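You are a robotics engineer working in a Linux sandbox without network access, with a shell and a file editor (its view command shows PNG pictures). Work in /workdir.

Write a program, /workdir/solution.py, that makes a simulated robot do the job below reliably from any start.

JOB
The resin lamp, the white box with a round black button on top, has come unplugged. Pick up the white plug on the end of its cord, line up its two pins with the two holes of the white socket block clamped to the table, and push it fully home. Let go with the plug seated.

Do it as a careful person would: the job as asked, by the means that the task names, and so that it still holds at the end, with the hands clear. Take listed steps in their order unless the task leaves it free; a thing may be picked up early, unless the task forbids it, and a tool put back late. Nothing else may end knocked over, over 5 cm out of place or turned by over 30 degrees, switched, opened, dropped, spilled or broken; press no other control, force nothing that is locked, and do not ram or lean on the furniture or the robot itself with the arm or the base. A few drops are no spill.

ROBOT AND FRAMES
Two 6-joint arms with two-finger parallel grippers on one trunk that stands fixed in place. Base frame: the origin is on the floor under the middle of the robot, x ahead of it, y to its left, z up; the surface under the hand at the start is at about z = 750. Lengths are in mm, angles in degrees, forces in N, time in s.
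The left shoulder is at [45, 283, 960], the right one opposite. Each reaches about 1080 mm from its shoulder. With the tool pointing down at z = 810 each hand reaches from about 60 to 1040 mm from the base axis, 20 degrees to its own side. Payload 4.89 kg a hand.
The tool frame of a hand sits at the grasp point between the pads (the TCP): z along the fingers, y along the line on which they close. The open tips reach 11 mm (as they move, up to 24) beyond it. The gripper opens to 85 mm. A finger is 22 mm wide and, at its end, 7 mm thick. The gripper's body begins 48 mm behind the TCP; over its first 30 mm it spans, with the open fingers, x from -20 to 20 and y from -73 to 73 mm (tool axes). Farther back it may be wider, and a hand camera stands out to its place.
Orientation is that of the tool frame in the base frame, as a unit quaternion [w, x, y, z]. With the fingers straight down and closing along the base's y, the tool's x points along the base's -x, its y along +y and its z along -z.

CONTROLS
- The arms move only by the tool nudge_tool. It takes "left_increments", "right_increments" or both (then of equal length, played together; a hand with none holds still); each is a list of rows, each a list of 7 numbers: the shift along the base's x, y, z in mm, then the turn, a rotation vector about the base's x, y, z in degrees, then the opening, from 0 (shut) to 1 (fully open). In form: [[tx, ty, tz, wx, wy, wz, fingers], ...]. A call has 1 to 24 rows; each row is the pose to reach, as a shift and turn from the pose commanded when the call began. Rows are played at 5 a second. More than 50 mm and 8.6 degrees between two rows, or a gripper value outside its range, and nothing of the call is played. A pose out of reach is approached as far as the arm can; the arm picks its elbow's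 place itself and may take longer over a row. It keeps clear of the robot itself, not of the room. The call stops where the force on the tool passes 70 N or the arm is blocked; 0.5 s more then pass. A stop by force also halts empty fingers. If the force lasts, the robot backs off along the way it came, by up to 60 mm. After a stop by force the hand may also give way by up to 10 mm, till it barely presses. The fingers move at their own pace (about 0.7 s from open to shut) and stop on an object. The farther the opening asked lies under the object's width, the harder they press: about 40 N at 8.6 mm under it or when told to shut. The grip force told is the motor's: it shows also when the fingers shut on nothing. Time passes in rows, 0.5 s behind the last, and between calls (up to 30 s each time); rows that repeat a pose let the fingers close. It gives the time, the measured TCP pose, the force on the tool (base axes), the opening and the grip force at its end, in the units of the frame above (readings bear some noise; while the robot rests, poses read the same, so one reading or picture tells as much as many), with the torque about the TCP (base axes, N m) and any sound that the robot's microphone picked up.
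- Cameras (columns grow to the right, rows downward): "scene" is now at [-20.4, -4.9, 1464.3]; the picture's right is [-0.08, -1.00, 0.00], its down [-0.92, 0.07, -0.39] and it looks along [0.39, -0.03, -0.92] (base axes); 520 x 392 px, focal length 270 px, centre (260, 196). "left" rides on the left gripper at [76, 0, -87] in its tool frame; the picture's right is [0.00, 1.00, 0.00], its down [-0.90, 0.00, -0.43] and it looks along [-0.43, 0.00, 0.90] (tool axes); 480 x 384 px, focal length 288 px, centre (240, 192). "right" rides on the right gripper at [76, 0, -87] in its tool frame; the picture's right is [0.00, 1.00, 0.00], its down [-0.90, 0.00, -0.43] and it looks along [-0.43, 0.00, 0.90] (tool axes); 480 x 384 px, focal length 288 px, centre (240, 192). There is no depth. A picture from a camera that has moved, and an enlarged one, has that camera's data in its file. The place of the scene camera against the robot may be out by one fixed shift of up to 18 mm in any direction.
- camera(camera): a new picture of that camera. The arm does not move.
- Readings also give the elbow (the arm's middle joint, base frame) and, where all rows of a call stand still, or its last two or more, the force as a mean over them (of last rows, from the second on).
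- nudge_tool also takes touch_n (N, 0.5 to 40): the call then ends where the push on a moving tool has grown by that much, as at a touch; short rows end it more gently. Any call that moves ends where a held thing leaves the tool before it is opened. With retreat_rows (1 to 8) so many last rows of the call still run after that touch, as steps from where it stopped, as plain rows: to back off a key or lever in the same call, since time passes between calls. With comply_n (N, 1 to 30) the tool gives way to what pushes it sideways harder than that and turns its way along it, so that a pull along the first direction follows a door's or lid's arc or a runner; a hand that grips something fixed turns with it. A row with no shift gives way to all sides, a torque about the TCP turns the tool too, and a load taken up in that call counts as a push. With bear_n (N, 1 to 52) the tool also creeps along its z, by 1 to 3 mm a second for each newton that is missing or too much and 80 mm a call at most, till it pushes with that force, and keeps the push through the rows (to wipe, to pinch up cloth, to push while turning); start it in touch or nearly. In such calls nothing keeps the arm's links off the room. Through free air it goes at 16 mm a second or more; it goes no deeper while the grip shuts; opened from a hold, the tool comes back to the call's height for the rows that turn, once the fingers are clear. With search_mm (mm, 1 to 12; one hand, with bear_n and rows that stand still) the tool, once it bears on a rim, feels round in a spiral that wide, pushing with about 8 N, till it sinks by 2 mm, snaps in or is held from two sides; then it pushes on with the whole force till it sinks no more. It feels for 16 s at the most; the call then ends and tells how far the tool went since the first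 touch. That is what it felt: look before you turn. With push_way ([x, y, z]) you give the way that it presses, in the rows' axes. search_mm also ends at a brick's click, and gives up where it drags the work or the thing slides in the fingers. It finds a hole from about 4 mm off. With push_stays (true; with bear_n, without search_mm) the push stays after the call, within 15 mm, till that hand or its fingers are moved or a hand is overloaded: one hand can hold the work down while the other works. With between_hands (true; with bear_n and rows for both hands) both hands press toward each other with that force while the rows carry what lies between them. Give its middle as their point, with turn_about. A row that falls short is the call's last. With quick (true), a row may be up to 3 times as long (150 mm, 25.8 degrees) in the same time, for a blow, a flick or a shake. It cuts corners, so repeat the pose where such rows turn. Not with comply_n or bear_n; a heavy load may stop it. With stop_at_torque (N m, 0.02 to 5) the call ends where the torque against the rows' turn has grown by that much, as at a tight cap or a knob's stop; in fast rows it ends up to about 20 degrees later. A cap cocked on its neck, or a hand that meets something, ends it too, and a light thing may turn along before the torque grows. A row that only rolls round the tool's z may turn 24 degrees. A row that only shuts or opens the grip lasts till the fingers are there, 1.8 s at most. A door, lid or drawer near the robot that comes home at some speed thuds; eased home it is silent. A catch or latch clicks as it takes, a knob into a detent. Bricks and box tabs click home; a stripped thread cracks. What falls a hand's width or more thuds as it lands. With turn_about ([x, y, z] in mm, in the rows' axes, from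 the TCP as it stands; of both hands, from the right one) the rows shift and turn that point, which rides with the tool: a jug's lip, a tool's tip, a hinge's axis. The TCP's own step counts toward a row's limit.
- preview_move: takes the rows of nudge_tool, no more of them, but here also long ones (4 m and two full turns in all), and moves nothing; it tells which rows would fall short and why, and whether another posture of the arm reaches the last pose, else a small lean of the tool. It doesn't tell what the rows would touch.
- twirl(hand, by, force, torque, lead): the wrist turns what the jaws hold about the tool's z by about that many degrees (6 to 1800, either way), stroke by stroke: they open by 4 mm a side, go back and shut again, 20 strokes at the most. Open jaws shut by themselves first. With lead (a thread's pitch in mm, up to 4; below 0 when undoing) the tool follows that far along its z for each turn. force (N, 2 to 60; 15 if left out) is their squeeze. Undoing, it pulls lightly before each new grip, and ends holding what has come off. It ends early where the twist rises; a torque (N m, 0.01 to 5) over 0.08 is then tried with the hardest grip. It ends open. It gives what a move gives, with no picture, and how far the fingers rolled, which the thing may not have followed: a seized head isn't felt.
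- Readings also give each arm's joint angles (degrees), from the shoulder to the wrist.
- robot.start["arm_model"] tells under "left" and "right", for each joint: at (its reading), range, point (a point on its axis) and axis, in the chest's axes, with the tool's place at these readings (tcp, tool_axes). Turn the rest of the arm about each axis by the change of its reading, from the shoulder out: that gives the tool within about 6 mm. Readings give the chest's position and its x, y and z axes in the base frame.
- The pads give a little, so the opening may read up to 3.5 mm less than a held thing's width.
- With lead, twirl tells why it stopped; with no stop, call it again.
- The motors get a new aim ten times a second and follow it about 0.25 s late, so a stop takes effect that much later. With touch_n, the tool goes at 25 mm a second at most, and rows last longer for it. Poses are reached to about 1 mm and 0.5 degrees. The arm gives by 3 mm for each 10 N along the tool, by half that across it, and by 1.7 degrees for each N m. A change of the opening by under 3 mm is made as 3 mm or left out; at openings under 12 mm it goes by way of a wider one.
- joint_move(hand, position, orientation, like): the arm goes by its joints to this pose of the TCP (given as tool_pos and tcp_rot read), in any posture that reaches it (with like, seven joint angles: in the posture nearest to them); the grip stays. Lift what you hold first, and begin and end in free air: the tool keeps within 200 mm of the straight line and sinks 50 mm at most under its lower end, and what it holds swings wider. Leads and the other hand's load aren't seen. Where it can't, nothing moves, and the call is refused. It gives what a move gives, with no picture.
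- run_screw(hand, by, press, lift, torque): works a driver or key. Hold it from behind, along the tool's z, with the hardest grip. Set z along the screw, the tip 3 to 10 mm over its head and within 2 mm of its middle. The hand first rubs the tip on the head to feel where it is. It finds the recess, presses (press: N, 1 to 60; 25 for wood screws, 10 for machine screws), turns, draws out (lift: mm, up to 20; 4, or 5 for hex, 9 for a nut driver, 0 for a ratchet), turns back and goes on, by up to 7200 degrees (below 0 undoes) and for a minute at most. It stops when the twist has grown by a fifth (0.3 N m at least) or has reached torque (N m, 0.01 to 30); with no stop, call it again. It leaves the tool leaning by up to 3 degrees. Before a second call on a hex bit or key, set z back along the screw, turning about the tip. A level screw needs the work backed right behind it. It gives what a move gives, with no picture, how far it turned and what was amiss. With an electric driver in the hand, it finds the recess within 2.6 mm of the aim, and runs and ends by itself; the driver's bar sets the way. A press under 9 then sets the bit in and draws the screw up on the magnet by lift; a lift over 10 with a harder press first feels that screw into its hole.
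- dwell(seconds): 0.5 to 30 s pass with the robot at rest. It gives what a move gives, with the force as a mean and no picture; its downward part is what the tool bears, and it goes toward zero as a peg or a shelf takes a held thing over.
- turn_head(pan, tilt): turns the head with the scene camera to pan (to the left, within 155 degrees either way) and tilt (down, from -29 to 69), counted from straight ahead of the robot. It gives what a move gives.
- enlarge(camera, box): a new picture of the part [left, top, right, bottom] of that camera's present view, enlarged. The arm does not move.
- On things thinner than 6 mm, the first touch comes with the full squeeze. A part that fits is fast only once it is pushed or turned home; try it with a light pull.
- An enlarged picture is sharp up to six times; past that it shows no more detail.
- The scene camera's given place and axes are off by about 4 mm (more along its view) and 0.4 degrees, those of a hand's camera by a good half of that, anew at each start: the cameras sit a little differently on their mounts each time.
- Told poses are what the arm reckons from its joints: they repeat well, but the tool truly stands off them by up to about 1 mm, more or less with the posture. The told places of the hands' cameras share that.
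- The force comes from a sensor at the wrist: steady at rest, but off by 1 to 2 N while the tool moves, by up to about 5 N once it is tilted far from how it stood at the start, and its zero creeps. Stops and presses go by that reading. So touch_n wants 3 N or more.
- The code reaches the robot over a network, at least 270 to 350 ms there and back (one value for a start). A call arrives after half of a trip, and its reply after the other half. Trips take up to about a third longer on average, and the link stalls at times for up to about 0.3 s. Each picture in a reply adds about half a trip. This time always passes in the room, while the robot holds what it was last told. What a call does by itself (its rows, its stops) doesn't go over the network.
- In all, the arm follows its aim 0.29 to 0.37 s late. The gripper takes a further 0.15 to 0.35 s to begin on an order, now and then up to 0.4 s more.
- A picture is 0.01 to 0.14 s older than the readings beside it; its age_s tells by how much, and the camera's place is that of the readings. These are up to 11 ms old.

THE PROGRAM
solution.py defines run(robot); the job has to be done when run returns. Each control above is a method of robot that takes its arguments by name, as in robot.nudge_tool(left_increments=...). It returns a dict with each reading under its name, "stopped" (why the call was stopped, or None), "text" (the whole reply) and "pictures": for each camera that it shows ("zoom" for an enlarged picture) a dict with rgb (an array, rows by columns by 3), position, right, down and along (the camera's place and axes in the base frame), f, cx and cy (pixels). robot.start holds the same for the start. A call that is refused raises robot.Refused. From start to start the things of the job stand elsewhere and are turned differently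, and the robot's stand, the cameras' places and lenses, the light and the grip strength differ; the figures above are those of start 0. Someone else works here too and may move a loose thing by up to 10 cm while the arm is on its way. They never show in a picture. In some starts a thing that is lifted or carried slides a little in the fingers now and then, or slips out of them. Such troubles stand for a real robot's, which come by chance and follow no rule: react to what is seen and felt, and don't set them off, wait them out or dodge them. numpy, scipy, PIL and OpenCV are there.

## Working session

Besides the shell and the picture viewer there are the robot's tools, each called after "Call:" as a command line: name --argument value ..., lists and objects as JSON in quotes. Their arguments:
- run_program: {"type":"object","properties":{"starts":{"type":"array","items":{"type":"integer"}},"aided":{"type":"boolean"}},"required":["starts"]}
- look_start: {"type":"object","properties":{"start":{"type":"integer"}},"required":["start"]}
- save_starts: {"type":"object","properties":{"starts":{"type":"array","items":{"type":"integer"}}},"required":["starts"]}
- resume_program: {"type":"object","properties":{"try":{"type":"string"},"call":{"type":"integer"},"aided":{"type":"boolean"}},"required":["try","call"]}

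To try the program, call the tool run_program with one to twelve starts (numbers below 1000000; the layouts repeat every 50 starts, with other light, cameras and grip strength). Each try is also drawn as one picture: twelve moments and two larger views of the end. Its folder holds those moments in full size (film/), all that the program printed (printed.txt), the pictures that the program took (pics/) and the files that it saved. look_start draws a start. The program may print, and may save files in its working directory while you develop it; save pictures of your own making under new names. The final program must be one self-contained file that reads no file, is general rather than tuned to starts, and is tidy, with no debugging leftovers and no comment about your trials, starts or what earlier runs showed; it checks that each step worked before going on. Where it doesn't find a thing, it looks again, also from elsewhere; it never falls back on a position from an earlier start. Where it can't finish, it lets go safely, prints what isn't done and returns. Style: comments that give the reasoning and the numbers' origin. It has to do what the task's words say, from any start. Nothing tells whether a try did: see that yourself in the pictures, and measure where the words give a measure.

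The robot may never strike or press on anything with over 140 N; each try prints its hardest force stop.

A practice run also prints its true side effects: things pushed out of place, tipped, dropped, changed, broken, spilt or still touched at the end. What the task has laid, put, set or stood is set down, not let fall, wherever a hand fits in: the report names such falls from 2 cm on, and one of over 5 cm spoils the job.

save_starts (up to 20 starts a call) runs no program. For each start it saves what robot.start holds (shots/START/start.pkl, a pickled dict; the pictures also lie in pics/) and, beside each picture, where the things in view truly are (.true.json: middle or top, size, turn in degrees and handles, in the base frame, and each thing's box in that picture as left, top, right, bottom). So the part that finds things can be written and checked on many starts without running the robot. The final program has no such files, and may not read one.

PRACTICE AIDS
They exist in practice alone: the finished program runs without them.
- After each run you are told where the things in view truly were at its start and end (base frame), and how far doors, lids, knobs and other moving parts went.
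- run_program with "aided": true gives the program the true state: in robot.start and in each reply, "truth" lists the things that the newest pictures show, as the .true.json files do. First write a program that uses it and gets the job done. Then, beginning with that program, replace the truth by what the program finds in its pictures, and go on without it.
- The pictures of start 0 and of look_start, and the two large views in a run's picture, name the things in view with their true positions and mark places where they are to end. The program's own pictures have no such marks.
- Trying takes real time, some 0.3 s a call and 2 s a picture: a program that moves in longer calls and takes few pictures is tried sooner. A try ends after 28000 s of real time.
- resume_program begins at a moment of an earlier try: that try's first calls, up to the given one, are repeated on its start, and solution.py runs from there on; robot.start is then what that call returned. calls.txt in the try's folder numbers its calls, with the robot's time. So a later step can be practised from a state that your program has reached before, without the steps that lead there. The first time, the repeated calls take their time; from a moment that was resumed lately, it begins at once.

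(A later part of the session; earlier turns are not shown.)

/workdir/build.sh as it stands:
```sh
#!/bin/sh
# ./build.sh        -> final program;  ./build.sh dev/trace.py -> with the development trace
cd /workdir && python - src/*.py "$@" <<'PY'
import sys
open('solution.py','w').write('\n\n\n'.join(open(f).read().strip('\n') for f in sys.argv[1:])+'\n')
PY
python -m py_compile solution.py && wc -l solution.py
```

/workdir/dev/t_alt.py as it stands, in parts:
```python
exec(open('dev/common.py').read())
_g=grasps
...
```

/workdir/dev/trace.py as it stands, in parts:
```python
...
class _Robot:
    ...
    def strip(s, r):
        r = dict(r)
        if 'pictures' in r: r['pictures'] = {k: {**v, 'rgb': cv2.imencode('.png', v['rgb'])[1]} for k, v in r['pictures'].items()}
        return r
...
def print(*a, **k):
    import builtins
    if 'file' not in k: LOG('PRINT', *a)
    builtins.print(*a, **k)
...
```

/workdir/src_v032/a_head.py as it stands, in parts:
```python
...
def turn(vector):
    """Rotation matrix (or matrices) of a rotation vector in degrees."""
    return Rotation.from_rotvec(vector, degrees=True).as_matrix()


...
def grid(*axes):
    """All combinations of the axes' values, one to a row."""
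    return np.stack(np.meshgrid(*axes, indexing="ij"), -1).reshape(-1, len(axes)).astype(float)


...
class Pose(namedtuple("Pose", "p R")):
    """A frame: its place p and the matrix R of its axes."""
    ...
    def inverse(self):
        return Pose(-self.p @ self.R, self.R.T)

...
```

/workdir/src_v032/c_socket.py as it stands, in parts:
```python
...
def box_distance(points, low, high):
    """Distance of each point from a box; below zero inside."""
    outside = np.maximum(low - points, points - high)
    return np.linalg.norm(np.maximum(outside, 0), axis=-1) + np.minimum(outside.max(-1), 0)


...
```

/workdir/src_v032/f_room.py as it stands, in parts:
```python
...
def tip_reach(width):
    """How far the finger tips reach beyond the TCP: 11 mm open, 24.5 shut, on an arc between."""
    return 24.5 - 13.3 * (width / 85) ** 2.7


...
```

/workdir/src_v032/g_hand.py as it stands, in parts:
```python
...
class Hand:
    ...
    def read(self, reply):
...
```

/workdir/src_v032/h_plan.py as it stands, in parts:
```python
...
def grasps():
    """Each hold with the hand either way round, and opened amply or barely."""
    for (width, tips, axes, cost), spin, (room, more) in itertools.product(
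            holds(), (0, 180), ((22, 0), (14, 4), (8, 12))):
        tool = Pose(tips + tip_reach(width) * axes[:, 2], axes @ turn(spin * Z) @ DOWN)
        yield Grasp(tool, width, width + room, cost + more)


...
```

```bash
cd /workdir && cat > /tmp/t.py <<'EOF'
exec(open('dev/common.py').read())
import re
G=list(grasps()); V=grid(np.linspace(-17,17,18),np.linspace(-19,19,20),np.linspace(-11,11,12))
num=lambda s: np.array(s.replace(',',' ').split(),float)
for f in sorted(glob.glob('runs/02[2-9]*/trace.txt')+glob.glob('runs/03*/trace.txt')):
    g=None; seq=[]
    def flush(end):
        if seq and min(seq)<0.15: print(f.split('/')[1],g.width,' '.join('%.2f'%s for s in seq[:9]),'->',end[:50])
        seq.clear()
    for l in open(f):
        m=re.search(r'plan caught.* w ([\d.]+) ([\d.]+) cost ([\d.]+).*tips \[([^]]*)\]',l)
        if m:
            w,o,c,t=float(m[1]),float(m[2]),float(m[3]),num(m[4])
            g=min((x for x in G if x.width==w and x.opening==o),key=lambda x: np.linalg.norm(x.tool(tip_reach(w)*Z)-t)+abs(x.cost-c))
        m=re.search(r'grip [\d.]+ slid \[([^]]*)\] \[([^]]*)\]',l)
        if m and g:
            held=g.tool.inverse()@Pose(num(m[1]),turn(num(m[2]))); tip=tip_reach(g.width)
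            seq.append((box_distance(held(V),(-11,-40,tip-38),(11,40,tip))<0).mean())
        if 'PRINT' in l and 'reach' not in l: flush(l.split('PRINT')[1].strip())
EOF
python /tmp/t.py; for d in $(grep -l "slipped out" runs/02[2-9]*/trace.txt runs/03*/trace.txt); do echo $d; grep -B3 "slipped out" $d | sed 's/, / /g; s/  */ /g; s/ T \[[^]]*\]//' | grep -v "fell short\|PRINT" | cut -c1-130; done
```

```text
022_start19 40.0 0.15 0.14 0.16 0.15 0.15 0.15 -> INJECT slip
022_start5 40.0 0.21 0.20 0.17 0.13 0.14 0.14 0.17 -> INJECT stuck
023_start104 40.0 0.20 0.15 0.13 0.17 0.13 0.12 0.12 0.12 0.12 -> The plug is home.
023_start110 40.0 0.19 0.17 0.16 0.12 0.12 0.12 0.12 0.12 0.13 -> The plug is home.
028_start42 36.0 0.41 0.41 0.16 0.14 0.13 0.13 0.13 0.14 -> The plug is home.
029_start1030 36.0 0.41 0.09 0.09 0.09 0.06 0.05 0.06 0.08 -> The plug is home.
029_start4339 40.0 0.22 0.23 0.21 0.23 0.18 0.14 0.19 0.18 0.17 -> The plug is home.
030_start25012 40.0 0.13 0.06 0.04 0.04 0.03 0.01 -> Starting over: the cord or something else held the
030_start25012 36.0 0.14 0.05 0.04 0.18 0.18 0.17 0.18 0.18 0.15 -> The plug is home.
030_start28017 40.0 0.20 0.22 0.19 0.20 0.17 0.11 0.17 0.16 0.21 -> The plug is home.
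032_start210 40.0 0.20 0.03 -> Starting over: the plug slipped out of the fingers
032_start37035 40.0 0.23 0.14 0.12 0.14 0.09 0.09 0.10 -> The plug is home.
runs/022_start26/trace.txt
 89.1 grip 0.97 slid [-0.1 -0.9 -0.1] [ 1.1 -0.2 -0.4] tips [ 16.4 81.4 -41.8] tilt [ 1.5 -0.6] hd 47.3 
 92.4 #47 l 5 {'touch_n': 14} [334.8 154.8 835.6] F [-0.2 0.2 -0.4] w 2.0 2.3 stopped in row 4 (left hand): the held thing left th
runs/022_start5/trace.txt
 81.0 grip 0.83 slid [-0.3 -0.7 -0.2] [1.5 0.1 0.1] tips [ 63.8 -82.3 -42.3] tilt [-33.8 2.3] hd -92.3 
 83.8 #46 l 7 {'touch_n': 7} [339.1 15.8 826.7] F [-1.0 -0.3 -0.2] w 0.0 16.0 stopped in row 3 (left hand): the held thing left th
runs/029_start2131/trace.txt
 82.5 grip 0.95 slid [-0.6 -0.5 0.4] [-0.6 0.2 0.1] tips [175.9 60.6 -42.6] tilt [-6.6 4.4] hd -123.4 
 85.2 #46 l 7 {'touch_n': 7} [414.8 110.1 828.7] F [0.0 0.0 -0.4] w 0.0 29.4 stopped in row 3 (left hand): the held thing left the
runs/029_start3235/trace.txt
 74.5 grip 0.91 slid [-0.6 -0.4 -0.9] [-0.4 0.9 1. ] tips [167. -89.7 -42.5] tilt [ 5.1 -5.1] hd 35.5 
 80.2 #46 l 9 {'touch_n': 7} [489.7 24.1 909.6] F [-0.7 -0.7 -0.2] w 15.1 1.6 stopped in row 9 (left hand): the held thing left th
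runs/032_start210/trace.txt
 90.5 grip 0.94 slid [ 4.2 1.3 -16.3] [-0.3 -7. -2.6] tips [224.9 -20.7 39. ] tilt [1. 0.1] hd -166.5 
 93.7 #48 l 22 {'touch_n': 7} [519.7 45.9 908.1] F [-0.9 -0.3 -0.3] w 29.0 0.1 stopped in row 8 (left hand): the held thing left t
runs/032_start37035/trace.txt
 92.2 grip 0.63 slid [-0.9 -0.7 1.3] [ 0.4 2.5 -0.8] tips [164.6 -92.6 -42. ] tilt [ 4.6 -6.3] hd 34.3 
 96.6 #47 l 7 {'touch_n': 7} [486.9 21.7 868.8] F [0.0 0.7 -0.1] w 0.0 26.3 stopped in row 6 (left hand): the held thing left the 
```

Call:
run_program --starts '[41000,42002,43004,44006,45007,46010,47011,48013,49016,50018,51021,52022]'

```text
start 41000: the program ran to its end; ended at 134 s after 72 calls; force stops 0; side effects: none; picture: runs/033_start41000/film.png
truly, at the start (base frame, mm): resin lamp plug middle [513.0, -11.0, 771.0], turned -123.0 degrees; socket middle [355.0, 10.0, 782.0], turned 90.0 degrees; clay roller crank middle [684.0, 143.0, 874.0], turned to 0.0 degrees (shut 0.0, open 360.0); back roller middle [656.0, 95.0, 855.0], turned to 0.0 degrees (shut 0.0, open 360.0); rinsing cup middle [725.0, -322.0, 788.0], turned 90.0 degrees; resin pot lid middle [578.0, -359.0, 779.0], turned 90.0 degrees; resin lamp middle [455.0, -240.0, 795.0], turned 90.0 degrees; resin lamp drawer middle [492.0, -240.0, 774.0], slid to 0.0 (shut 0.0, open 100.0); green paint pot lid middle [601.0, -419.0, 779.0], turned 90.0 degrees; yellow clay ball middle [684.0, -400.0, 763.0]; green paint pot middle [601.0, -419.0, 765.0], turned 90.0 degrees; sponge middle [665.0, -85.0, 766.0]; blue paint pot lid middle [572.0, -488.0, 779.0], turned 90.0 degrees; clay disc middle [789.0, -371.0, 754.0], turned 90.0 degrees; banding wheel plate middle [435.0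, -465.0, 800.0], turned to -0.0 degrees (shut 0.0, open 360.0); blue paint pot middle [572.0, -488.0, 765.0], turned 90.0 degrees
truly, at the end (base frame, mm): resin lamp plug middle [355.0, 10.0, 796.0], turned 90.0 degrees; socket middle [355.0, 10.0, 782.0], turned 90.0 degrees; resin lamp cord middle [397.0, -51.0, 771.0]; paint brush middle [391.0, -606.0, 837.0], turned 90.0 degrees; paint brush middle [426.0, -635.0, 837.0], turned 90.0 degrees; paint brush middle [384.0, -650.0, 838.0], turned 91.0 degrees; resin lamp button middle [490.0, -190.0, 843.0], slid to -0.0 (shut 0.0, open 2.0); brush cup middle [400.0, -630.0, 795.0], turned 90.0 degrees; resin lamp middle [455.0, -240.0, 795.0], turned 90.0 degrees; banding wheel plate middle [435.0, -465.0, 800.0], turned to -0.0 degrees (shut 0.0, open 360.0); resin lamp drawer middle [492.0, -240.0, 774.0], slid to 0.0 (shut 0.0, open 100.0); ball modelling tool middle [587.0, -734.0, 825.0], turned 116.0 degrees; cone modelling tool middle [597.0, -727.0, 826.0], turned 129.0 degrees; yellow paint pot lid middle [585.0, -600.0, 779.0], turned 90.0 degrees; banding wheel middle [435.0, -465.0, 770.0], turned 90.0 degrees; blue paint pot lid middle [572.0, -488.0, 779.0], turned 90.0 degrees
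truly, parts that move: clay roller crank turns from 0 (shut) to 360 (open) degrees: 0 at the start, 0 to 0 on the way, 0 at the end; back roller turns from 0 (shut) to 360 (open) degrees: 0 at the start, 0 to 0 on the way, 0 at the end; resin lamp drawer slides from 0 (shut) to 100 (open) mm: 0 at the start, 0 to 0 on the way, 0 at the end; banding wheel plate turns from 0 (shut) to 360 (open) degrees: -0 at the start, -0 to -0 on the way, -0 at the end; resin lamp button slides from 0 (shut) to 2 (open) mm: -0 at the start, -0 to -0 on the way, -0 at the end
The plug is home.

start 42002: the program ran to its end; ended at 150 s after 77 calls; force stops 0; side effects: none; picture: runs/033_start42002/film.png
truly, at the start (base frame, mm): resin lamp plug middle [402.0, -93.0, 771.0], turned -135.0 degrees; socket middle [255.0, 10.0, 782.0], turned 90.0 degrees; clay roller crank middle [584.0, 143.0, 874.0], turned to 0.0 degrees (shut 0.0, open 360.0); back roller middle [556.0, 95.0, 855.0], turned to 0.0 degrees (shut 0.0, open 360.0); rinsing cup middle [625.0, -322.0, 788.0], turned 90.0 degrees; clay disc middle [690.0, -441.0, 754.0], turned 90.0 degrees; clay disc middle [689.0, -371.0, 754.0], turned 90.0 degrees; yellow clay ball middle [584.0, -400.0, 763.0]; green paint pot lid middle [501.0, -419.0, 779.0], turned 90.0 degrees; dry clay tile middle [640.0, -565.0, 754.0], turned 98.0 degrees; green paint pot middle [501.0, -419.0, 765.0], turned 90.0 degrees; resin pot lid middle [478.0, -359.0, 779.0], turned 90.0 degrees; red paint pot lid middle [512.0, -542.0, 779.0], turned 90.0 degrees; blue paint pot lid middle [472.0, -488.0, 779.0], turned 90.0 degrees; red paint pot middle [512.0, -542.0, 765.0], turned 90.0 degrees; blue paint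 pot middle [472.0, -488.0, 765.0], turned 90.0 degrees
truly, at the end (base frame, mm): resin lamp plug middle [255.0, 10.0, 795.0], turned 90.0 degrees; socket middle [255.0, 10.0, 782.0], turned 90.0 degrees; resin lamp button middle [390.0, -190.0, 843.0], slid to -0.0 (shut 0.0, open 2.0); resin lamp middle [355.0, -240.0, 795.0], turned 90.0 degrees; resin lamp cord middle [294.0, -70.0, 793.0]; resin lamp drawer middle [392.0, -240.0, 774.0], slid to 0.0 (shut 0.0, open 100.0); banding wheel plate middle [335.0, -465.0, 800.0], turned to -0.0 degrees (shut 0.0, open 360.0); back roller middle [556.0, 95.0, 855.0], turned to 0.0 degrees (shut 0.0, open 360.0); banding wheel middle [335.0, -465.0, 770.0], turned 90.0 degrees; clay roller crank middle [584.0, 143.0, 874.0], turned to 0.0 degrees (shut 0.0, open 360.0); green paint pot lid middle [501.0, -419.0, 779.0], turned 90.0 degrees; sponge middle [565.0, -85.0, 766.0]; rinsing cup middle [625.0, -322.0, 788.0], turned 90.0 degrees; yellow clay ball middle [584.0, -400.0, 763.0]
truly, parts that move: clay roller crank turns from 0 (shut) to 360 (open) degrees: 0 at the start, 0 to 0 on the way, 0 at the end; back roller turns from 0 (shut) to 360 (open) degrees: 0 at the start, 0 to 0 on the way, 0 at the end; banding wheel plate turns from 0 (shut) to 360 (open) degrees: -0 at the start, -0 to -0 on the way, -0 at the end; resin lamp button slides from 0 (shut) to 2 (open) mm: -0 at the start, -0 to -0 on the way, -0 at the end; resin lamp drawer slides from 0 (shut) to 100 (open) mm: 0 at the start, 0 to 0 on the way, 0 at the end
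The plug is home.

start 43004: the program ran to its end; ended at 145 s after 77 calls; force stops 0; side effects: none; picture: runs/033_start43004/film.png
truly, at the start (base frame, mm): resin lamp plug middle [418.0, 38.0, 772.0], turned 172.0 degrees; socket middle [355.0, 110.0, 782.0], turned 90.0 degrees; resin lamp button middle [490.0, -90.0, 843.0], slid to -0.0 (shut 0.0, open 2.0); back roller middle [656.0, 195.0, 855.0], turned to 0.0 degrees (shut 0.0, open 360.0); resin lamp middle [455.0, -140.0, 795.0], turned 90.0 degrees; sponge middle [665.0, 15.0, 766.0]; clay roller crank middle [684.0, 243.0, 874.0], turned to 0.0 degrees (shut 0.0, open 360.0); resin lamp drawer middle [492.0, -140.0, 774.0], slid to 0.0 (shut 0.0, open 100.0); resin lamp cord middle [403.0, 43.0, 765.0]; resin pot lid middle [578.0, -259.0, 779.0], turned 90.0 degrees; pink polymer clay slab middle [790.0, 20.0, 754.0], turned 96.0 degrees; rinsing cup middle [725.0, -222.0, 788.0], turned 90.0 degrees; resin pot middle [578.0, -259.0, 765.0], turned 90.0 degrees; green paint pot lid middle [601.0, -319.0, 779.0], turned 90.0 degrees
truly, at the end (base frame, mm): resin lamp plug middle [355.0, 110.0, 796.0], turned 90.0 degrees; socket middle [355.0, 110.0, 782.0], turned 90.0 degrees; resin lamp cord middle [400.0, 49.0, 768.0]; paint brush middle [384.0, -549.0, 838.0], turned 91.0 degrees; paint brush middle [426.0, -534.0, 837.0], turned 90.0 degrees; paint brush middle [391.0, -506.0, 837.0], turned 90.0 degrees; resin lamp button middle [490.0, -90.0, 843.0], slid to -0.0 (shut 0.0, open 2.0); brush cup middle [400.0, -530.0, 795.0], turned 90.0 degrees; resin lamp middle [455.0, -140.0, 795.0], turned 90.0 degrees; ball modelling tool middle [588.0, -634.0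, 825.0], turned 116.0 degrees; resin lamp drawer middle [492.0, -140.0, 774.0], slid to 0.0 (shut 0.0, open 100.0); glass tool jar middle [590.0, -639.0, 809.0], turned 111.0 degrees; magenta clay pendant middle [381.0, -705.0, 755.0], turned 108.0 degrees; toothpick middle [345.0, -685.0, 751.0], turned 88.0 degrees; short white cord middle [468.0, -705.0, 751.0]; scoop modelling tool middle [336.0, -718.0, 754.0], turned 86.0 degrees
truly, parts that move: resin lamp button slides from 0 (shut) to 2 (open) mm: -0 at the start, -0 to -0 on the way, -0 at the end; back roller turns from 0 (shut) to 360 (open) degrees: 0 at the start, 0 to 0 on the way, 0 at the end; clay roller crank turns from 0 (shut) to 360 (open) degrees: 0 at the start, 0 to 0 on the way, 0 at the end; resin lamp drawer slides from 0 (shut) to 100 (open) mm: 0 at the start, 0 to 0 on the way, 0 at the end; banding wheel plate turns from 0 (shut) to 360 (open) degrees: -0 at the start, -0 to -0 on the way, -0 at the end
The plug is home.

start 44006: the program ran to its end; ended at 145 s after 73 calls; force stops 0; side effects: none; picture: runs/033_start44006/film.png
truly, at the start (base frame, mm): resin lamp plug middle [523.0, -87.0, 771.0], turned -113.0 degrees; socket middle [255.0, 110.0, 782.0], turned 90.0 degrees; clay roller crank middle [584.0, 243.0, 874.0], turned to 0.0 degrees (shut 0.0, open 360.0); back roller middle [556.0, 195.0, 855.0], turned to 0.0 degrees (shut 0.0, open 360.0); rinsing cup middle [625.0, -222.0, 788.0], turned 90.0 degrees; yellow clay ball middle [584.0, -300.0, 763.0]; resin pot lid middle [478.0, -259.0, 779.0], turned 90.0 degrees; green paint pot lid middle [501.0, -319.0, 779.0], turned 90.0 degrees; clay disc middle [689.0, -271.0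, 754.0], turned 90.0 degrees; green paint pot middle [501.0, -319.0, 765.0], turned 90.0 degrees; clay disc middle [690.0, -341.0, 754.0], turned 90.0 degrees; resin lamp button middle [390.0, -90.0, 843.0], slid to -0.0 (shut 0.0, open 2.0); blue paint pot lid middle [472.0, -388.0, 779.0], turned 90.0 degrees; blue paint pot middle [472.0, -388.0, 765.0], turned 90.0 degrees; red paint pot lid middle [512.0, -442.0, 779.0], turned 90.0 degrees; resin lamp middle [355.0, -140.0, 795.0], turned 90.0 degrees
truly, at the end (base frame, mm): resin lamp plug middle [255.0, 110.0, 796.0], turned 90.0 degrees; socket middle [255.0, 110.0, 782.0], turned 90.0 degrees; resin lamp cord middle [325.0, 56.0, 777.0]; paint brush middle [326.0, -535.0, 837.0], turned 90.0 degrees; resin lamp button middle [390.0, -90.0, 843.0], slid to -0.0 (shut 0.0, open 2.0); ball modelling tool middle [487.0, -634.0, 825.0], turned 116.0 degrees; cone modelling tool middle [497.0, -627.0, 826.0], turned 129.0 degrees; paint brush middle [284.0, -550.0, 838.0], turned 91.0 degrees; paint brush middle [291.0, -506.0, 837.0], turned 90.0 degrees; glass tool jar middle [490.0, -639.0, 809.0], turned 111.0 degrees; resin lamp middle [355.0, -140.0, 795.0], turned 90.0 degrees; brush cup middle [300.0, -530.0, 795.0], turned 90.0 degrees; yellow paint pot lid middle [485.0, -500.0, 779.0], turned 90.0 degrees; back roller middle [556.0, 195.0, 855.0], turned to 0.0 degrees (shut 0.0, open 360.0); resin lamp drawer middle [392.0, -140.0, 774.0], slid to 0.0 (shut 0.0, open 100.0); small paint pot lid middle [404.0, -729.0, 760.0], turned 90.0 degrees
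truly, parts that move: clay roller crank turns from 0 (shut) to 360 (open) degrees: 0 at the start, 0 to 0 on the way, 0 at the end; back roller turns from 0 (shut) to 360 (open) degrees: 0 at the start, 0 to 0 on the way, 0 at the end; resin lamp button slides from 0 (shut) to 2 (open) mm: -0 at the start, -0 to -0 on the way, -0 at the end; banding wheel plate turns from 0 (shut) to 360 (open) degrees: -0 at the start, -0 to -0 on the way, -0 at the end; resin lamp drawer slides from 0 (shut) to 100 (open) mm: 0 at the start, 0 to 0 on the way, 0 at the end
The plug is home.

start 45007: the program ran to its end; ended at 138 s after 71 calls; force stops 0; side effects: none; picture: runs/033_start45007/film.png
truly, at the start (base frame, mm): resin lamp plug middle [417.0, -49.0, 771.0], turned 41.0 degrees; socket middle [305.0, 10.0, 782.0], turned 90.0 degrees; clay roller crank middle [634.0, 143.0, 874.0], turned to 0.0 degrees (shut 0.0, open 360.0); back roller middle [606.0, 95.0, 855.0], turned to 0.0 degrees (shut 0.0, open 360.0); rinsing cup middle [675.0, -322.0, 788.0], turned 90.0 degrees; resin pot lid middle [528.0, -359.0, 779.0], turned 90.0 degrees; green paint pot lid middle [551.0, -419.0, 779.0], turned 90.0 degrees; yellow clay ball middle [634.0, -400.0, 763.0]; green paint pot middle [551.0, -419.0, 765.0], turned 90.0 degrees; clay disc middle [740.0, -370.0, 754.0], turned 90.0 degrees; blue paint pot lid middle [522.0, -488.0, 779.0], turned 90.0 degrees; clay disc middle [740.0, -440.0, 754.0], turned 90.0 degrees; blue paint pot middle [522.0, -488.0, 765.0], turned 90.0 degrees; resin lamp drawer middle [442.0, -240.0, 774.0], slid to 0.0 (shut 0.0, open 100.0); red paint pot lid middle [562.0, -542.0, 779.0], turned 90.0 degrees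; resin lamp middle [405.0, -240.0, 795.0], turned 90.0 degrees
truly, at the end (base frame, mm): resin lamp plug middle [305.0, 10.0, 796.0], turned 90.0 degrees; socket middle [305.0, 10.0, 782.0], turned 90.0 degrees; resin lamp cord middle [377.0, -36.0, 782.0]; paint brush middle [376.0, -634.0, 837.0], turned 90.0 degrees; paint brush middle [341.0, -606.0, 837.0], turned 90.0 degrees; paint brush middle [334.0, -649.0, 838.0], turned 91.0 degrees; resin lamp button middle [443.0, -188.0, 843.0], slid to -0.0 (shut 0.0, open 2.0); brush cup middle [350.0, -630.0, 795.0], turned 90.0 degrees; resin lamp middle [407.0, -238.0, 795.0], turned 89.0 degrees; banding wheel plate middle [385.0, -465.0, 800.0], turned to -0.0 degrees (shut 0.0, open 360.0); ball modelling tool middle [538.0, -734.0, 825.0], turned 116.0 degrees; cone modelling tool middle [547.0, -727.0, 826.0], turned 129.0 degrees; yellow paint pot lid middle [535.0, -600.0, 779.0], turned 90.0 degrees; resin lamp drawer middle [444.0, -238.0, 774.0], slid to 0.0 (shut 0.0, open 100.0); glass tool jar middle [540.0, -739.0, 809.0], turned 111.0 degrees; blue paint pot lid middle [522.0, -488.0, 779.0], turned 90.0 degrees
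truly, parts that move: clay roller crank turns from 0 (shut) to 360 (open) degrees: 0 at the start, 0 to 0 on the way, 0 at the end; back roller turns from 0 (shut) to 360 (open) degrees: 0 at the start, 0 to 0 on the way, 0 at the end; resin lamp drawer slides from 0 (shut) to 100 (open) mm: 0 at the start, 0 to 0 on the way, 0 at the end; banding wheel plate turns from 0 (shut) to 360 (open) degrees: -0 at the start, -0 to -0 on the way, -0 at the end; resin lamp button slides from 0 (shut) to 2 (open) mm: -0 at the start, -0 to -0 on the way, -0 at the end
The plug is home.

start 46010: the program ran to its end; ended at 154 s after 80 calls; force stops 0; side effects: none; picture: runs/033_start46010/film.png
truly, at the start (base frame, mm): resin lamp plug middle [533.0, 42.0, 771.0], turned -165.0 degrees; socket middle [305.0, 60.0, 782.0], turned 90.0 degrees; resin lamp button middle [440.0, -140.0, 843.0], slid to -0.0 (shut 0.0, open 2.0); clay roller crank middle [634.0, 193.0, 874.0], turned to 0.0 degrees (shut 0.0, open 360.0); resin lamp middle [405.0, -190.0, 795.0], turned 90.0 degrees; sponge middle [615.0, -35.0, 766.0]; resin lamp drawer middle [442.0, -190.0, 774.0], slid to 0.0 (shut 0.0, open 100.0); back roller middle [606.0, 145.0, 855.0], turned to 0.0 degrees (shut 0.0, open 360.0); resin pot lid middle [528.0, -309.0, 779.0], turned 90.0 degrees; resin lamp cord middle [449.0, 21.0, 762.0]; rinsing cup middle [675.0, -272.0, 788.0], turned 90.0 degrees; resin pot middle [528.0, -309.0, 765.0], turned 90.0 degrees; pink polymer clay slab middle [740.0, -30.0, 754.0], turned 96.0 degrees; green paint pot lid middle [551.0, -369.0, 779.0], turned 90.0 degrees; yellow clay ball middle [634.0, -350.0, 763.0]; green paint pot middle [551.0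, -369.0, 765.0], turned 90.0 degrees
truly, at the end (base frame, mm): resin lamp plug middle [305.0, 60.0, 795.0], turned 90.0 degrees; socket middle [305.0, 60.0, 782.0], turned 90.0 degrees; resin lamp cord middle [383.0, 5.0, 772.0]; paint brush middle [376.0, -585.0, 837.0], turned 90.0 degrees; paint brush middle [334.0, -600.0, 838.0], turned 91.0 degrees; paint brush middle [341.0, -556.0, 837.0], turned 90.0 degrees; resin lamp button middle [441.0, -140.0, 843.0], slid to -0.0 (shut 0.0, open 2.0); brush cup middle [350.0, -580.0, 795.0], turned 90.0 degrees; ball modelling tool middle [537.0, -684.0, 825.0], turned 116.0 degrees; resin lamp middle [406.0, -189.0, 795.0], turned 89.0 degrees; glass tool jar middle [540.0, -689.0, 809.0], turned 111.0 degrees; back roller middle [606.0, 145.0, 855.0], turned to 0.0 degrees (shut 0.0, open 360.0); yellow paint pot lid middle [535.0, -550.0, 779.0], turned 90.0 degrees; banding wheel plate middle [385.0, -415.0, 800.0], turned to -0.0 degrees (shut 0.0, open 360.0); resin lamp drawer middle [443.0, -190.0, 774.0], slid to 0.0 (shut 0.0, open 100.0); yellow paint pot middle [535.0, -550.0, 765.0], turned 90.0 degrees
truly, parts that move: resin lamp button slides from 0 (shut) to 2 (open) mm: -0 at the start, -0 to -0 on the way, -0 at the end; clay roller crank turns from 0 (shut) to 360 (open) degrees: 0 at the start, 0 to 0 on the way, 0 at the end; resin lamp drawer slides from 0 (shut) to 100 (open) mm: 0 at the start, 0 to 0 on the way, 0 at the end; back roller turns from 0 (shut) to 360 (open) degrees: 0 at the start, 0 to 0 on the way, 0 at the end; banding wheel plate turns from 0 (shut) to 360 (open) degrees: -0 at the start, -0 to -0 on the way, -0 at the end
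The plug is home.

start 47011: the program ran to its end; ended at 141 s after 81 calls; force stops 0; side effects: none; picture: runs/033_start47011/film.png
truly, at the start (base frame, mm): resin lamp plug middle [395.0, 39.0, 771.0], turned 173.0 degrees; socket middle [255.0, 10.0, 782.0], turned 90.0 degrees; clay roller crank middle [584.0, 143.0, 874.0], turned to 0.0 degrees (shut 0.0, open 360.0); back roller middle [556.0, 95.0, 855.0], turned to 0.0 degrees (shut 0.0, open 360.0); resin lamp button middle [390.0, -190.0, 843.0], slid to -0.0 (shut 0.0, open 2.0); sponge middle [565.0, -85.0, 766.0]; rinsing cup middle [625.0, -322.0, 788.0], turned 90.0 degrees; pink polymer clay slab middle [690.0, -80.0, 754.0], turned 96.0 degrees; resin lamp middle [355.0, -240.0, 795.0], turned 90.0 degrees; resin lamp drawer middle [392.0, -240.0, 774.0], slid to 0.0 (shut 0.0, open 100.0); resin pot lid middle [478.0, -359.0, 779.0], turned 90.0 degrees; resin pot middle [478.0, -359.0, 765.0], turned 90.0 degrees; yellow clay ball middle [584.0, -400.0, 763.0]; resin lamp cord middle [354.0, -13.0, 779.0]; green paint pot lid middle [501.0, -419.0, 779.0], turned 90.0 degrees; clay disc middle [689.0, -371.0, 754.0], turned 90.0 degrees
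truly, at the end (base frame, mm): resin lamp plug middle [255.0, 10.0, 796.0], turned 90.0 degrees; socket middle [255.0, 10.0, 782.0], turned 90.0 degrees; resin lamp middle [359.0, -229.0, 795.0], turned 86.0 degrees; resin lamp button middle [398.0, -182.0, 843.0], slid to -0.0 (shut 0.0, open 2.0); resin lamp cord middle [334.0, -21.0, 783.0]; resin lamp drawer middle [397.0, -232.0, 774.0], slid to 0.0 (shut 0.0, open 100.0); banding wheel plate middle [335.0, -465.0, 800.0], turned to -0.0 degrees (shut 0.0, open 360.0); banding wheel middle [335.0, -465.0, 770.0], turned 90.0 degrees; back roller middle [556.0, 95.0, 855.0], turned to 0.0 degrees (shut 0.0, open 360.0); green paint pot lid middle [501.0, -419.0, 779.0], turned 90.0 degrees; sponge middle [565.0, -85.0, 766.0]; clay roller crank middle [584.0, 143.0, 874.0], turned to 0.0 degrees (shut 0.0, open 360.0); rinsing cup middle [625.0, -322.0, 788.0], turned 90.0 degrees; yellow clay ball middle [584.0, -400.0, 763.0]
truly, parts that move: clay roller crank turns from 0 (shut) to 360 (open) degrees: 0 at the start, 0 to 0 on the way, 0 at the end; back roller turns from 0 (shut) to 360 (open) degrees: 0 at the start, 0 to 0 on the way, 0 at the end; resin lamp button slides from 0 (shut) to 2 (open) mm: -0 at the start, -0 to -0 on the way, -0 at the end; resin lamp drawer slides from 0 (shut) to 100 (open) mm: 0 at the start, 0 to 0 on the way, 0 at the end; banding wheel plate turns from 0 (shut) to 360 (open) degrees: -0 at the start, -0 to -0 on the way, -0 at the end
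The plug is home.

start 48013: the program ran to its end; ended at 145 s after 77 calls; force stops 0; side effects: none; picture: runs/033_start48013/film.png
truly, at the start (base frame, mm): resin lamp plug middle [325.0, 65.0, 771.0], turned 17.0 degrees; socket middle [255.0, 60.0, 782.0], turned 90.0 degrees; clay roller crank middle [584.0, 193.0, 874.0], turned to 0.0 degrees (shut 0.0, open 360.0); back roller middle [556.0, 145.0, 855.0], turned to 0.0 degrees (shut 0.0, open 360.0); resin lamp button middle [390.0, -140.0, 843.0], slid to -0.0 (shut 0.0, open 2.0); rinsing cup middle [625.0, -272.0, 788.0], turned 90.0 degrees; resin lamp middle [355.0, -190.0, 795.0], turned 90.0 degrees; sponge middle [565.0, -35.0, 766.0]; resin lamp drawer middle [392.0, -190.0, 774.0], slid to 0.0 (shut 0.0, open 100.0); resin pot lid middle [478.0, -309.0, 779.0], turned 90.0 degrees; resin pot middle [478.0, -309.0, 765.0], turned 90.0 degrees; green paint pot lid middle [501.0, -369.0, 779.0], turned 90.0 degrees; yellow clay ball middle [584.0, -350.0, 763.0]; pink polymer clay slab middle [690.0, -30.0, 754.0], turned 96.0 degrees; green paint pot middle [501.0, -369.0, 765.0], turned 90.0 degrees; clay disc middle [689.0, -321.0, 754.0], turned 90.0 degrees
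truly, at the end (base frame, mm): resin lamp plug middle [255.0, 60.0, 795.0], turned 90.0 degrees; socket middle [255.0, 60.0, 782.0], turned 90.0 degrees; resin lamp cord middle [298.0, 0.0, 768.0]; paint brush middle [326.0, -585.0, 837.0], turned 90.0 degrees; resin lamp button middle [390.0, -140.0, 843.0], slid to -0.0 (shut 0.0, open 2.0); paint brush middle [284.0, -600.0, 838.0], turned 91.0 degrees; paint brush middle [291.0, -556.0, 837.0], turned 90.0 degrees; cone modelling tool middle [497.0, -677.0, 826.0], turned 129.0 degrees; ball modelling tool middle [487.0, -684.0, 825.0], turned 116.0 degrees; resin lamp middle [355.0, -190.0, 795.0], turned 90.0 degrees; glass tool jar middle [490.0, -689.0, 809.0], turned 111.0 degrees; brush cup middle [300.0, -580.0, 795.0], turned 90.0 degrees; yellow paint pot lid middle [485.0, -550.0, 779.0], turned 90.0 degrees; yellow paint pot middle [485.0, -550.0, 765.0], turned 90.0 degrees; red paint pot lid middle [512.0, -492.0, 779.0], turned 90.0 degrees; resin lamp drawer middle [392.0, -190.0, 774.0], slid to 0.0 (shut 0.0, open 100.0)
truly, parts that move: clay roller crank turns from 0 (shut) to 360 (open) degrees: 0 at the start, 0 to 0 on the way, 0 at the end; back roller turns from 0 (shut) to 360 (open) degrees: 0 at the start, 0 to 0 on the way, 0 at the end; resin lamp button slides from 0 (shut) to 2 (open) mm: -0 at the start, -0 to -0 on the way, -0 at the end; resin lamp drawer slides from 0 (shut) to 100 (open) mm: 0 at the start, 0 to 0 on the way, 0 at the end; banding wheel plate turns from 0 (shut) to 360 (open) degrees: -0 at the start, -0 to -0 on the way, -0 at the end
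The plug is home.

start 49016: the program ran to its end; ended at 140 s after 77 calls; force stops 0; side effects: none; picture: runs/033_start49016/film.png
truly, at the start (base frame, mm): resin lamp plug middle [491.0, -6.0, 770.0], turned 80.0 degrees; socket middle [305.0, 110.0, 782.0], turned 90.0 degrees; resin lamp button middle [440.0, -90.0, 843.0], slid to -0.0 (shut 0.0, open 2.0); clay roller crank middle [634.0, 243.0, 874.0], turned to 0.0 degrees (shut 0.0, open 360.0); resin lamp middle [405.0, -140.0, 795.0], turned 90.0 degrees; resin lamp drawer middle [442.0, -140.0, 774.0], slid to 0.0 (shut 0.0, open 100.0); resin pot lid middle [528.0, -259.0, 779.0], turned 90.0 degrees; rinsing cup middle [675.0, -222.0, 788.0], turned 90.0 degrees; resin pot middle [528.0, -259.0, 765.0], turned 90.0 degrees; back roller middle [606.0, 195.0, 855.0], turned to 0.0 degrees (shut 0.0, open 360.0); green paint pot lid middle [551.0, -319.0, 779.0], turned 90.0 degrees; resin lamp cord middle [479.0, 10.0, 762.0]; sponge middle [616.0, 15.0, 766.0]; green paint pot middle [551.0, -319.0, 765.0], turned 90.0 degrees; yellow clay ball middle [634.0, -300.0, 763.0]; blue paint pot lid middle [522.0, -388.0, 779.0], turned 90.0 degrees
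truly, at the end (base frame, mm): resin lamp plug middle [305.0, 110.0, 796.0], turned -90.0 degrees; socket middle [305.0, 110.0, 782.0], turned 90.0 degrees; resin lamp cord middle [309.0, 38.0, 782.0]; paint brush middle [376.0, -535.0, 837.0], turned 90.0 degrees; paint brush middle [334.0, -550.0, 838.0], turned 91.0 degrees; resin lamp button middle [440.0, -90.0, 843.0], slid to -0.0 (shut 0.0, open 2.0); paint brush middle [341.0, -506.0, 837.0], turned 90.0 degrees; ball modelling tool middle [537.0, -634.0, 825.0], turned 116.0 degrees; cone modelling tool middle [547.0, -627.0, 826.0], turned 129.0 degrees; resin lamp middle [405.0, -140.0, 795.0], turned 90.0 degrees; brush cup middle [350.0, -530.0, 795.0], turned 90.0 degrees; glass tool jar middle [540.0, -639.0, 809.0], turned 111.0 degrees; resin lamp drawer middle [442.0, -140.0, 774.0], slid to 0.0 (shut 0.0, open 100.0); yellow paint pot lid middle [535.0, -500.0, 779.0], turned 90.0 degrees; short white cord middle [417.0, -705.0, 751.0]; small paint pot lid middle [454.0, -729.0, 760.0], turned 90.0 degrees
truly, parts that move: resin lamp button slides from 0 (shut) to 2 (open) mm: -0 at the start, -0 to -0 on the way, -0 at the end; clay roller crank turns from 0 (shut) to 360 (open) degrees: 0 at the start, 0 to 0 on the way, 0 at the end; resin lamp drawer slides from 0 (shut) to 100 (open) mm: 0 at the start, 0 to 0 on the way, 0 at the end; back roller turns from 0 (shut) to 360 (open) degrees: 0 at the start, 0 to 0 on the way, 0 at the end; banding wheel plate turns from 0 (shut) to 360 (open) degrees: -0 at the start, -0 to -0 on the way, -0 at the end
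The plug is home.

start 50018: the program ran to its end; ended at 136 s after 72 calls; force stops 0; side effects: none; picture: runs/033_start50018/film.png
truly, at the start (base frame, mm): resin lamp plug middle [338.0, 174.0, 771.0], turned -100.0 degrees; socket middle [255.0, 110.0, 782.0], turned 90.0 degrees; resin lamp button middle [390.0, -90.0, 843.0], slid to -0.0 (shut 0.0, open 2.0); back roller middle [556.0, 195.0, 855.0], turned to 0.0 degrees (shut 0.0, open 360.0); sponge middle [565.0, 15.0, 766.0]; clay roller crank middle [584.0, 243.0, 874.0], turned to 0.0 degrees (shut 0.0, open 360.0); pink polymer clay slab middle [690.0, 20.0, 754.0], turned 96.0 degrees; resin lamp middle [355.0, -140.0, 795.0], turned 90.0 degrees; resin lamp drawer middle [392.0, -140.0, 774.0], slid to 0.0 (shut 0.0, open 100.0); rinsing cup middle [625.0, -222.0, 788.0], turned 90.0 degrees; resin pot lid middle [478.0, -259.0, 779.0], turned 90.0 degrees; resin lamp cord middle [291.0, 76.0, 784.0]; resin pot middle [478.0, -259.0, 765.0], turned 90.0 degrees; yellow clay ball middle [584.0, -300.0, 763.0]; green paint pot lid middle [501.0, -319.0, 779.0], turned 90.0 degrees; clay disc middle [689.0, -271.0, 754.0], turned 90.0 degrees
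truly, at the end (base frame, mm): resin lamp plug middle [255.0, 110.0, 796.0], turned 90.0 degrees; socket middle [255.0, 110.0, 782.0], turned 90.0 degrees; resin lamp cord middle [346.0, 54.0, 799.0]; resin lamp button middle [390.0, -90.0, 843.0], slid to -0.0 (shut 0.0, open 2.0); paint brush middle [326.0, -535.0, 837.0], turned 90.0 degrees; ball modelling tool middle [487.0, -634.0, 825.0], turned 116.0 degrees; cone modelling tool middle [497.0, -627.0, 826.0], turned 129.0 degrees; paint brush middle [284.0, -550.0, 838.0], turned 91.0 degrees; paint brush middle [291.0, -506.0, 837.0], turned 90.0 degrees; resin lamp middle [355.0, -140.0, 795.0], turned 90.0 degrees; glass tool jar middle [490.0, -639.0, 809.0], turned 111.0 degrees; brush cup middle [300.0, -530.0, 795.0], turned 90.0 degrees; yellow paint pot lid middle [485.0, -500.0, 779.0], turned 90.0 degrees; small paint pot lid middle [404.0, -729.0, 760.0], turned 90.0 degrees; yellow paint pot middle [485.0, -500.0, 765.0], turned 90.0 degrees; short white cord middle [367.0, -705.0, 751.0]
truly, parts that move: resin lamp button slides from 0 (shut) to 2 (open) mm: -0 at the start, -0 to -0 on the way, -0 at the end; back roller turns from 0 (shut) to 360 (open) degrees: 0 at the start, 0 to 0 on the way, 0 at the end; clay roller crank turns from 0 (shut) to 360 (open) degrees: 0 at the start, 0 to 0 on the way, 0 at the end; resin lamp drawer slides from 0 (shut) to 100 (open) mm: 0 at the start, 0 to 0 on the way, 0 at the end; banding wheel plate turns from 0 (shut) to 360 (open) degrees: -0 at the start, -0 to -0 on the way, -0 at the end
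The plug is home.

start 51021: the program ran to its end; ended at 187 s after 105 calls; force stops 0; side effects: none; picture: runs/033_start51021/film.png
truly, at the start (base frame, mm): resin lamp plug middle [496.0, 10.0, 771.0], turned -13.0 degrees; socket middle [305.0, 60.0, 782.0], turned 90.0 degrees; clay roller crank middle [634.0, 193.0, 874.0], turned to 0.0 degrees (shut 0.0, open 360.0); back roller middle [606.0, 145.0, 855.0], turned to 0.0 degrees (shut 0.0, open 360.0); rinsing cup middle [675.0, -272.0, 788.0], turned 90.0 degrees; resin lamp button middle [440.0, -140.0, 843.0], slid to -0.0 (shut 0.0, open 2.0); resin pot lid middle [528.0, -309.0, 779.0], turned 90.0 degrees; sponge middle [615.0, -35.0, 766.0]; resin pot middle [528.0, -309.0, 765.0], turned 90.0 degrees; yellow clay ball middle [634.0, -350.0, 763.0]; green paint pot lid middle [551.0, -369.0, 779.0], turned 90.0 degrees; resin lamp drawer middle [442.0, -190.0, 774.0], slid to 0.0 (shut 0.0, open 100.0); resin lamp middle [405.0, -190.0, 795.0], turned 90.0 degrees; clay disc middle [739.0, -321.0, 754.0], turned 90.0 degrees; green paint pot middle [551.0, -369.0, 765.0], turned 90.0 degrees; pink polymer clay slab middle [740.0, -30.0, 754.0], turned 96.0 degrees
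truly, at the end (base frame, mm): resin lamp plug middle [305.0, 60.0, 796.0], turned 90.0 degrees; socket middle [305.0, 60.0, 782.0], turned 90.0 degrees; resin lamp cord middle [351.0, -12.0, 785.0]; paint brush middle [376.0, -585.0, 837.0], turned 90.0 degrees; paint brush middle [334.0, -600.0, 838.0], turned 91.0 degrees; paint brush middle [341.0, -556.0, 837.0], turned 90.0 degrees; resin lamp button middle [440.0, -140.0, 843.0], slid to -0.0 (shut 0.0, open 2.0); brush cup middle [350.0, -580.0, 795.0], turned 90.0 degrees; ball modelling tool middle [537.0, -684.0, 825.0], turned 116.0 degrees; resin lamp middle [405.0, -190.0, 795.0], turned 90.0 degrees; glass tool jar middle [540.0, -689.0, 809.0], turned 111.0 degrees; yellow paint pot lid middle [535.0, -550.0, 779.0], turned 90.0 degrees; banding wheel plate middle [385.0, -415.0, 800.0], turned to -0.0 degrees (shut 0.0, open 360.0); resin lamp drawer middle [442.0, -190.0, 774.0], slid to 0.0 (shut 0.0, open 100.0); yellow paint pot middle [535.0, -550.0, 765.0], turned 90.0 degrees; red paint pot lid middle [562.0, -492.0, 779.0], turned 90.0 degrees
truly, parts that move: clay roller crank turns from 0 (shut) to 360 (open) degrees: 0 at the start, 0 to 0 on the way, 0 at the end; back roller turns from 0 (shut) to 360 (open) degrees: 0 at the start, 0 to 0 on the way, 0 at the end; resin lamp button slides from 0 (shut) to 2 (open) mm: -0 at the start, -0 to -0 on the way, -0 at the end; resin lamp drawer slides from 0 (shut) to 100 (open) mm: 0 at the start, 0 to 0 on the way, 0 at the end; banding wheel plate turns from 0 (shut) to 360 (open) degrees: -0 at the start, -0 to -0 on the way, -0 at the end
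Starting over: the plug slipped out of the fingers.
The plug is home.

start 52022: the program ran to its end; ended at 123 s after 69 calls; force stops 0; side effects: none; picture: runs/033_start52022/film.png
truly, at the start (base frame, mm): resin lamp plug middle [438.0, 69.0, 771.0], turned -116.0 degrees; socket middle [305.0, 60.0, 782.0], turned 90.0 degrees; resin lamp button middle [440.0, -140.0, 843.0], slid to -0.0 (shut 0.0, open 2.0); clay roller crank middle [634.0, 193.0, 874.0], turned to 0.0 degrees (shut 0.0, open 360.0); resin lamp middle [405.0, -190.0, 795.0], turned 90.0 degrees; resin lamp drawer middle [442.0, -190.0, 774.0], slid to 0.0 (shut 0.0, open 100.0); back roller middle [606.0, 145.0, 855.0], turned to 0.0 degrees (shut 0.0, open 360.0); sponge middle [615.0, -35.0, 766.0]; resin pot lid middle [528.0, -309.0, 779.0], turned 90.0 degrees; rinsing cup middle [675.0, -272.0, 788.0], turned 90.0 degrees; resin pot middle [528.0, -309.0, 765.0], turned 90.0 degrees; green paint pot lid middle [551.0, -369.0, 779.0], turned 90.0 degrees; green paint pot middle [551.0, -369.0, 765.0], turned 90.0 degrees; yellow clay ball middle [634.0, -350.0, 763.0]; resin lamp cord middle [357.0, 1.0, 764.0]; pink polymer clay slab middle [740.0, -30.0, 754.0], turned 96.0 degrees
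truly, at the end (base frame, mm): resin lamp plug middle [305.0, 60.0, 796.0], turned 90.0 degrees; socket middle [305.0, 60.0, 782.0], turned 90.0 degrees; resin lamp cord middle [346.0, -2.0, 770.0]; paint brush middle [376.0, -585.0, 837.0], turned 90.0 degrees; paint brush middle [334.0, -600.0, 838.0], turned 91.0 degrees; paint brush middle [341.0, -556.0, 837.0], turned 90.0 degrees; resin lamp button middle [440.0, -140.0, 843.0], slid to -0.0 (shut 0.0, open 2.0); brush cup middle [350.0, -580.0, 795.0], turned 90.0 degrees; ball modelling tool middle [537.0, -684.0, 825.0], turned 116.0 degrees; resin lamp middle [405.0, -190.0, 795.0], turned 90.0 degrees; glass tool jar middle [540.0, -689.0, 809.0], turned 111.0 degrees; yellow paint pot lid middle [535.0, -550.0, 779.0], turned 90.0 degrees; banding wheel plate middle [385.0, -415.0, 800.0], turned to -0.0 degrees (shut 0.0, open 360.0); yellow paint pot middle [535.0, -550.0, 765.0], turned 90.0 degrees; resin lamp drawer middle [442.0, -190.0, 774.0], slid to 0.0 (shut 0.0, open 100.0); red paint pot lid middle [562.0, -492.0, 779.0], turned 90.0 degrees
truly, parts that move: resin lamp button slides from 0 (shut) to 2 (open) mm: -0 at the start, -0 to -0 on the way, -0 at the end; clay roller crank turns from 0 (shut) to 360 (open) degrees: 0 at the start, 0 to 0 on the way, 0 at the end; resin lamp drawer slides from 0 (shut) to 100 (open) mm: 0 at the start, 0 to 0 on the way, 0 at the end; back roller turns from 0 (shut) to 360 (open) degrees: 0 at the start, 0 to 0 on the way, 0 at the end; banding wheel plate turns from 0 (shut) to 360 (open) degrees: -0 at the start, -0 to -0 on the way, -0 at the end
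The plug is home.
```

```bash
cd /workdir && ./build.sh && grep -n "DEV TRACE" solution.py; wc -l solution.py; awk '{ if (length($0) > 120) print FILENAME": "FNR": "length($0) }' solution.py; python -m pyflakes solution.py 2>/dev/null; grep -n -i -E "open\(|pickle|truth|trial|start [0-9]|earlier run" solution.py
```

```text
1392 solution.py
1392 solution.py
```

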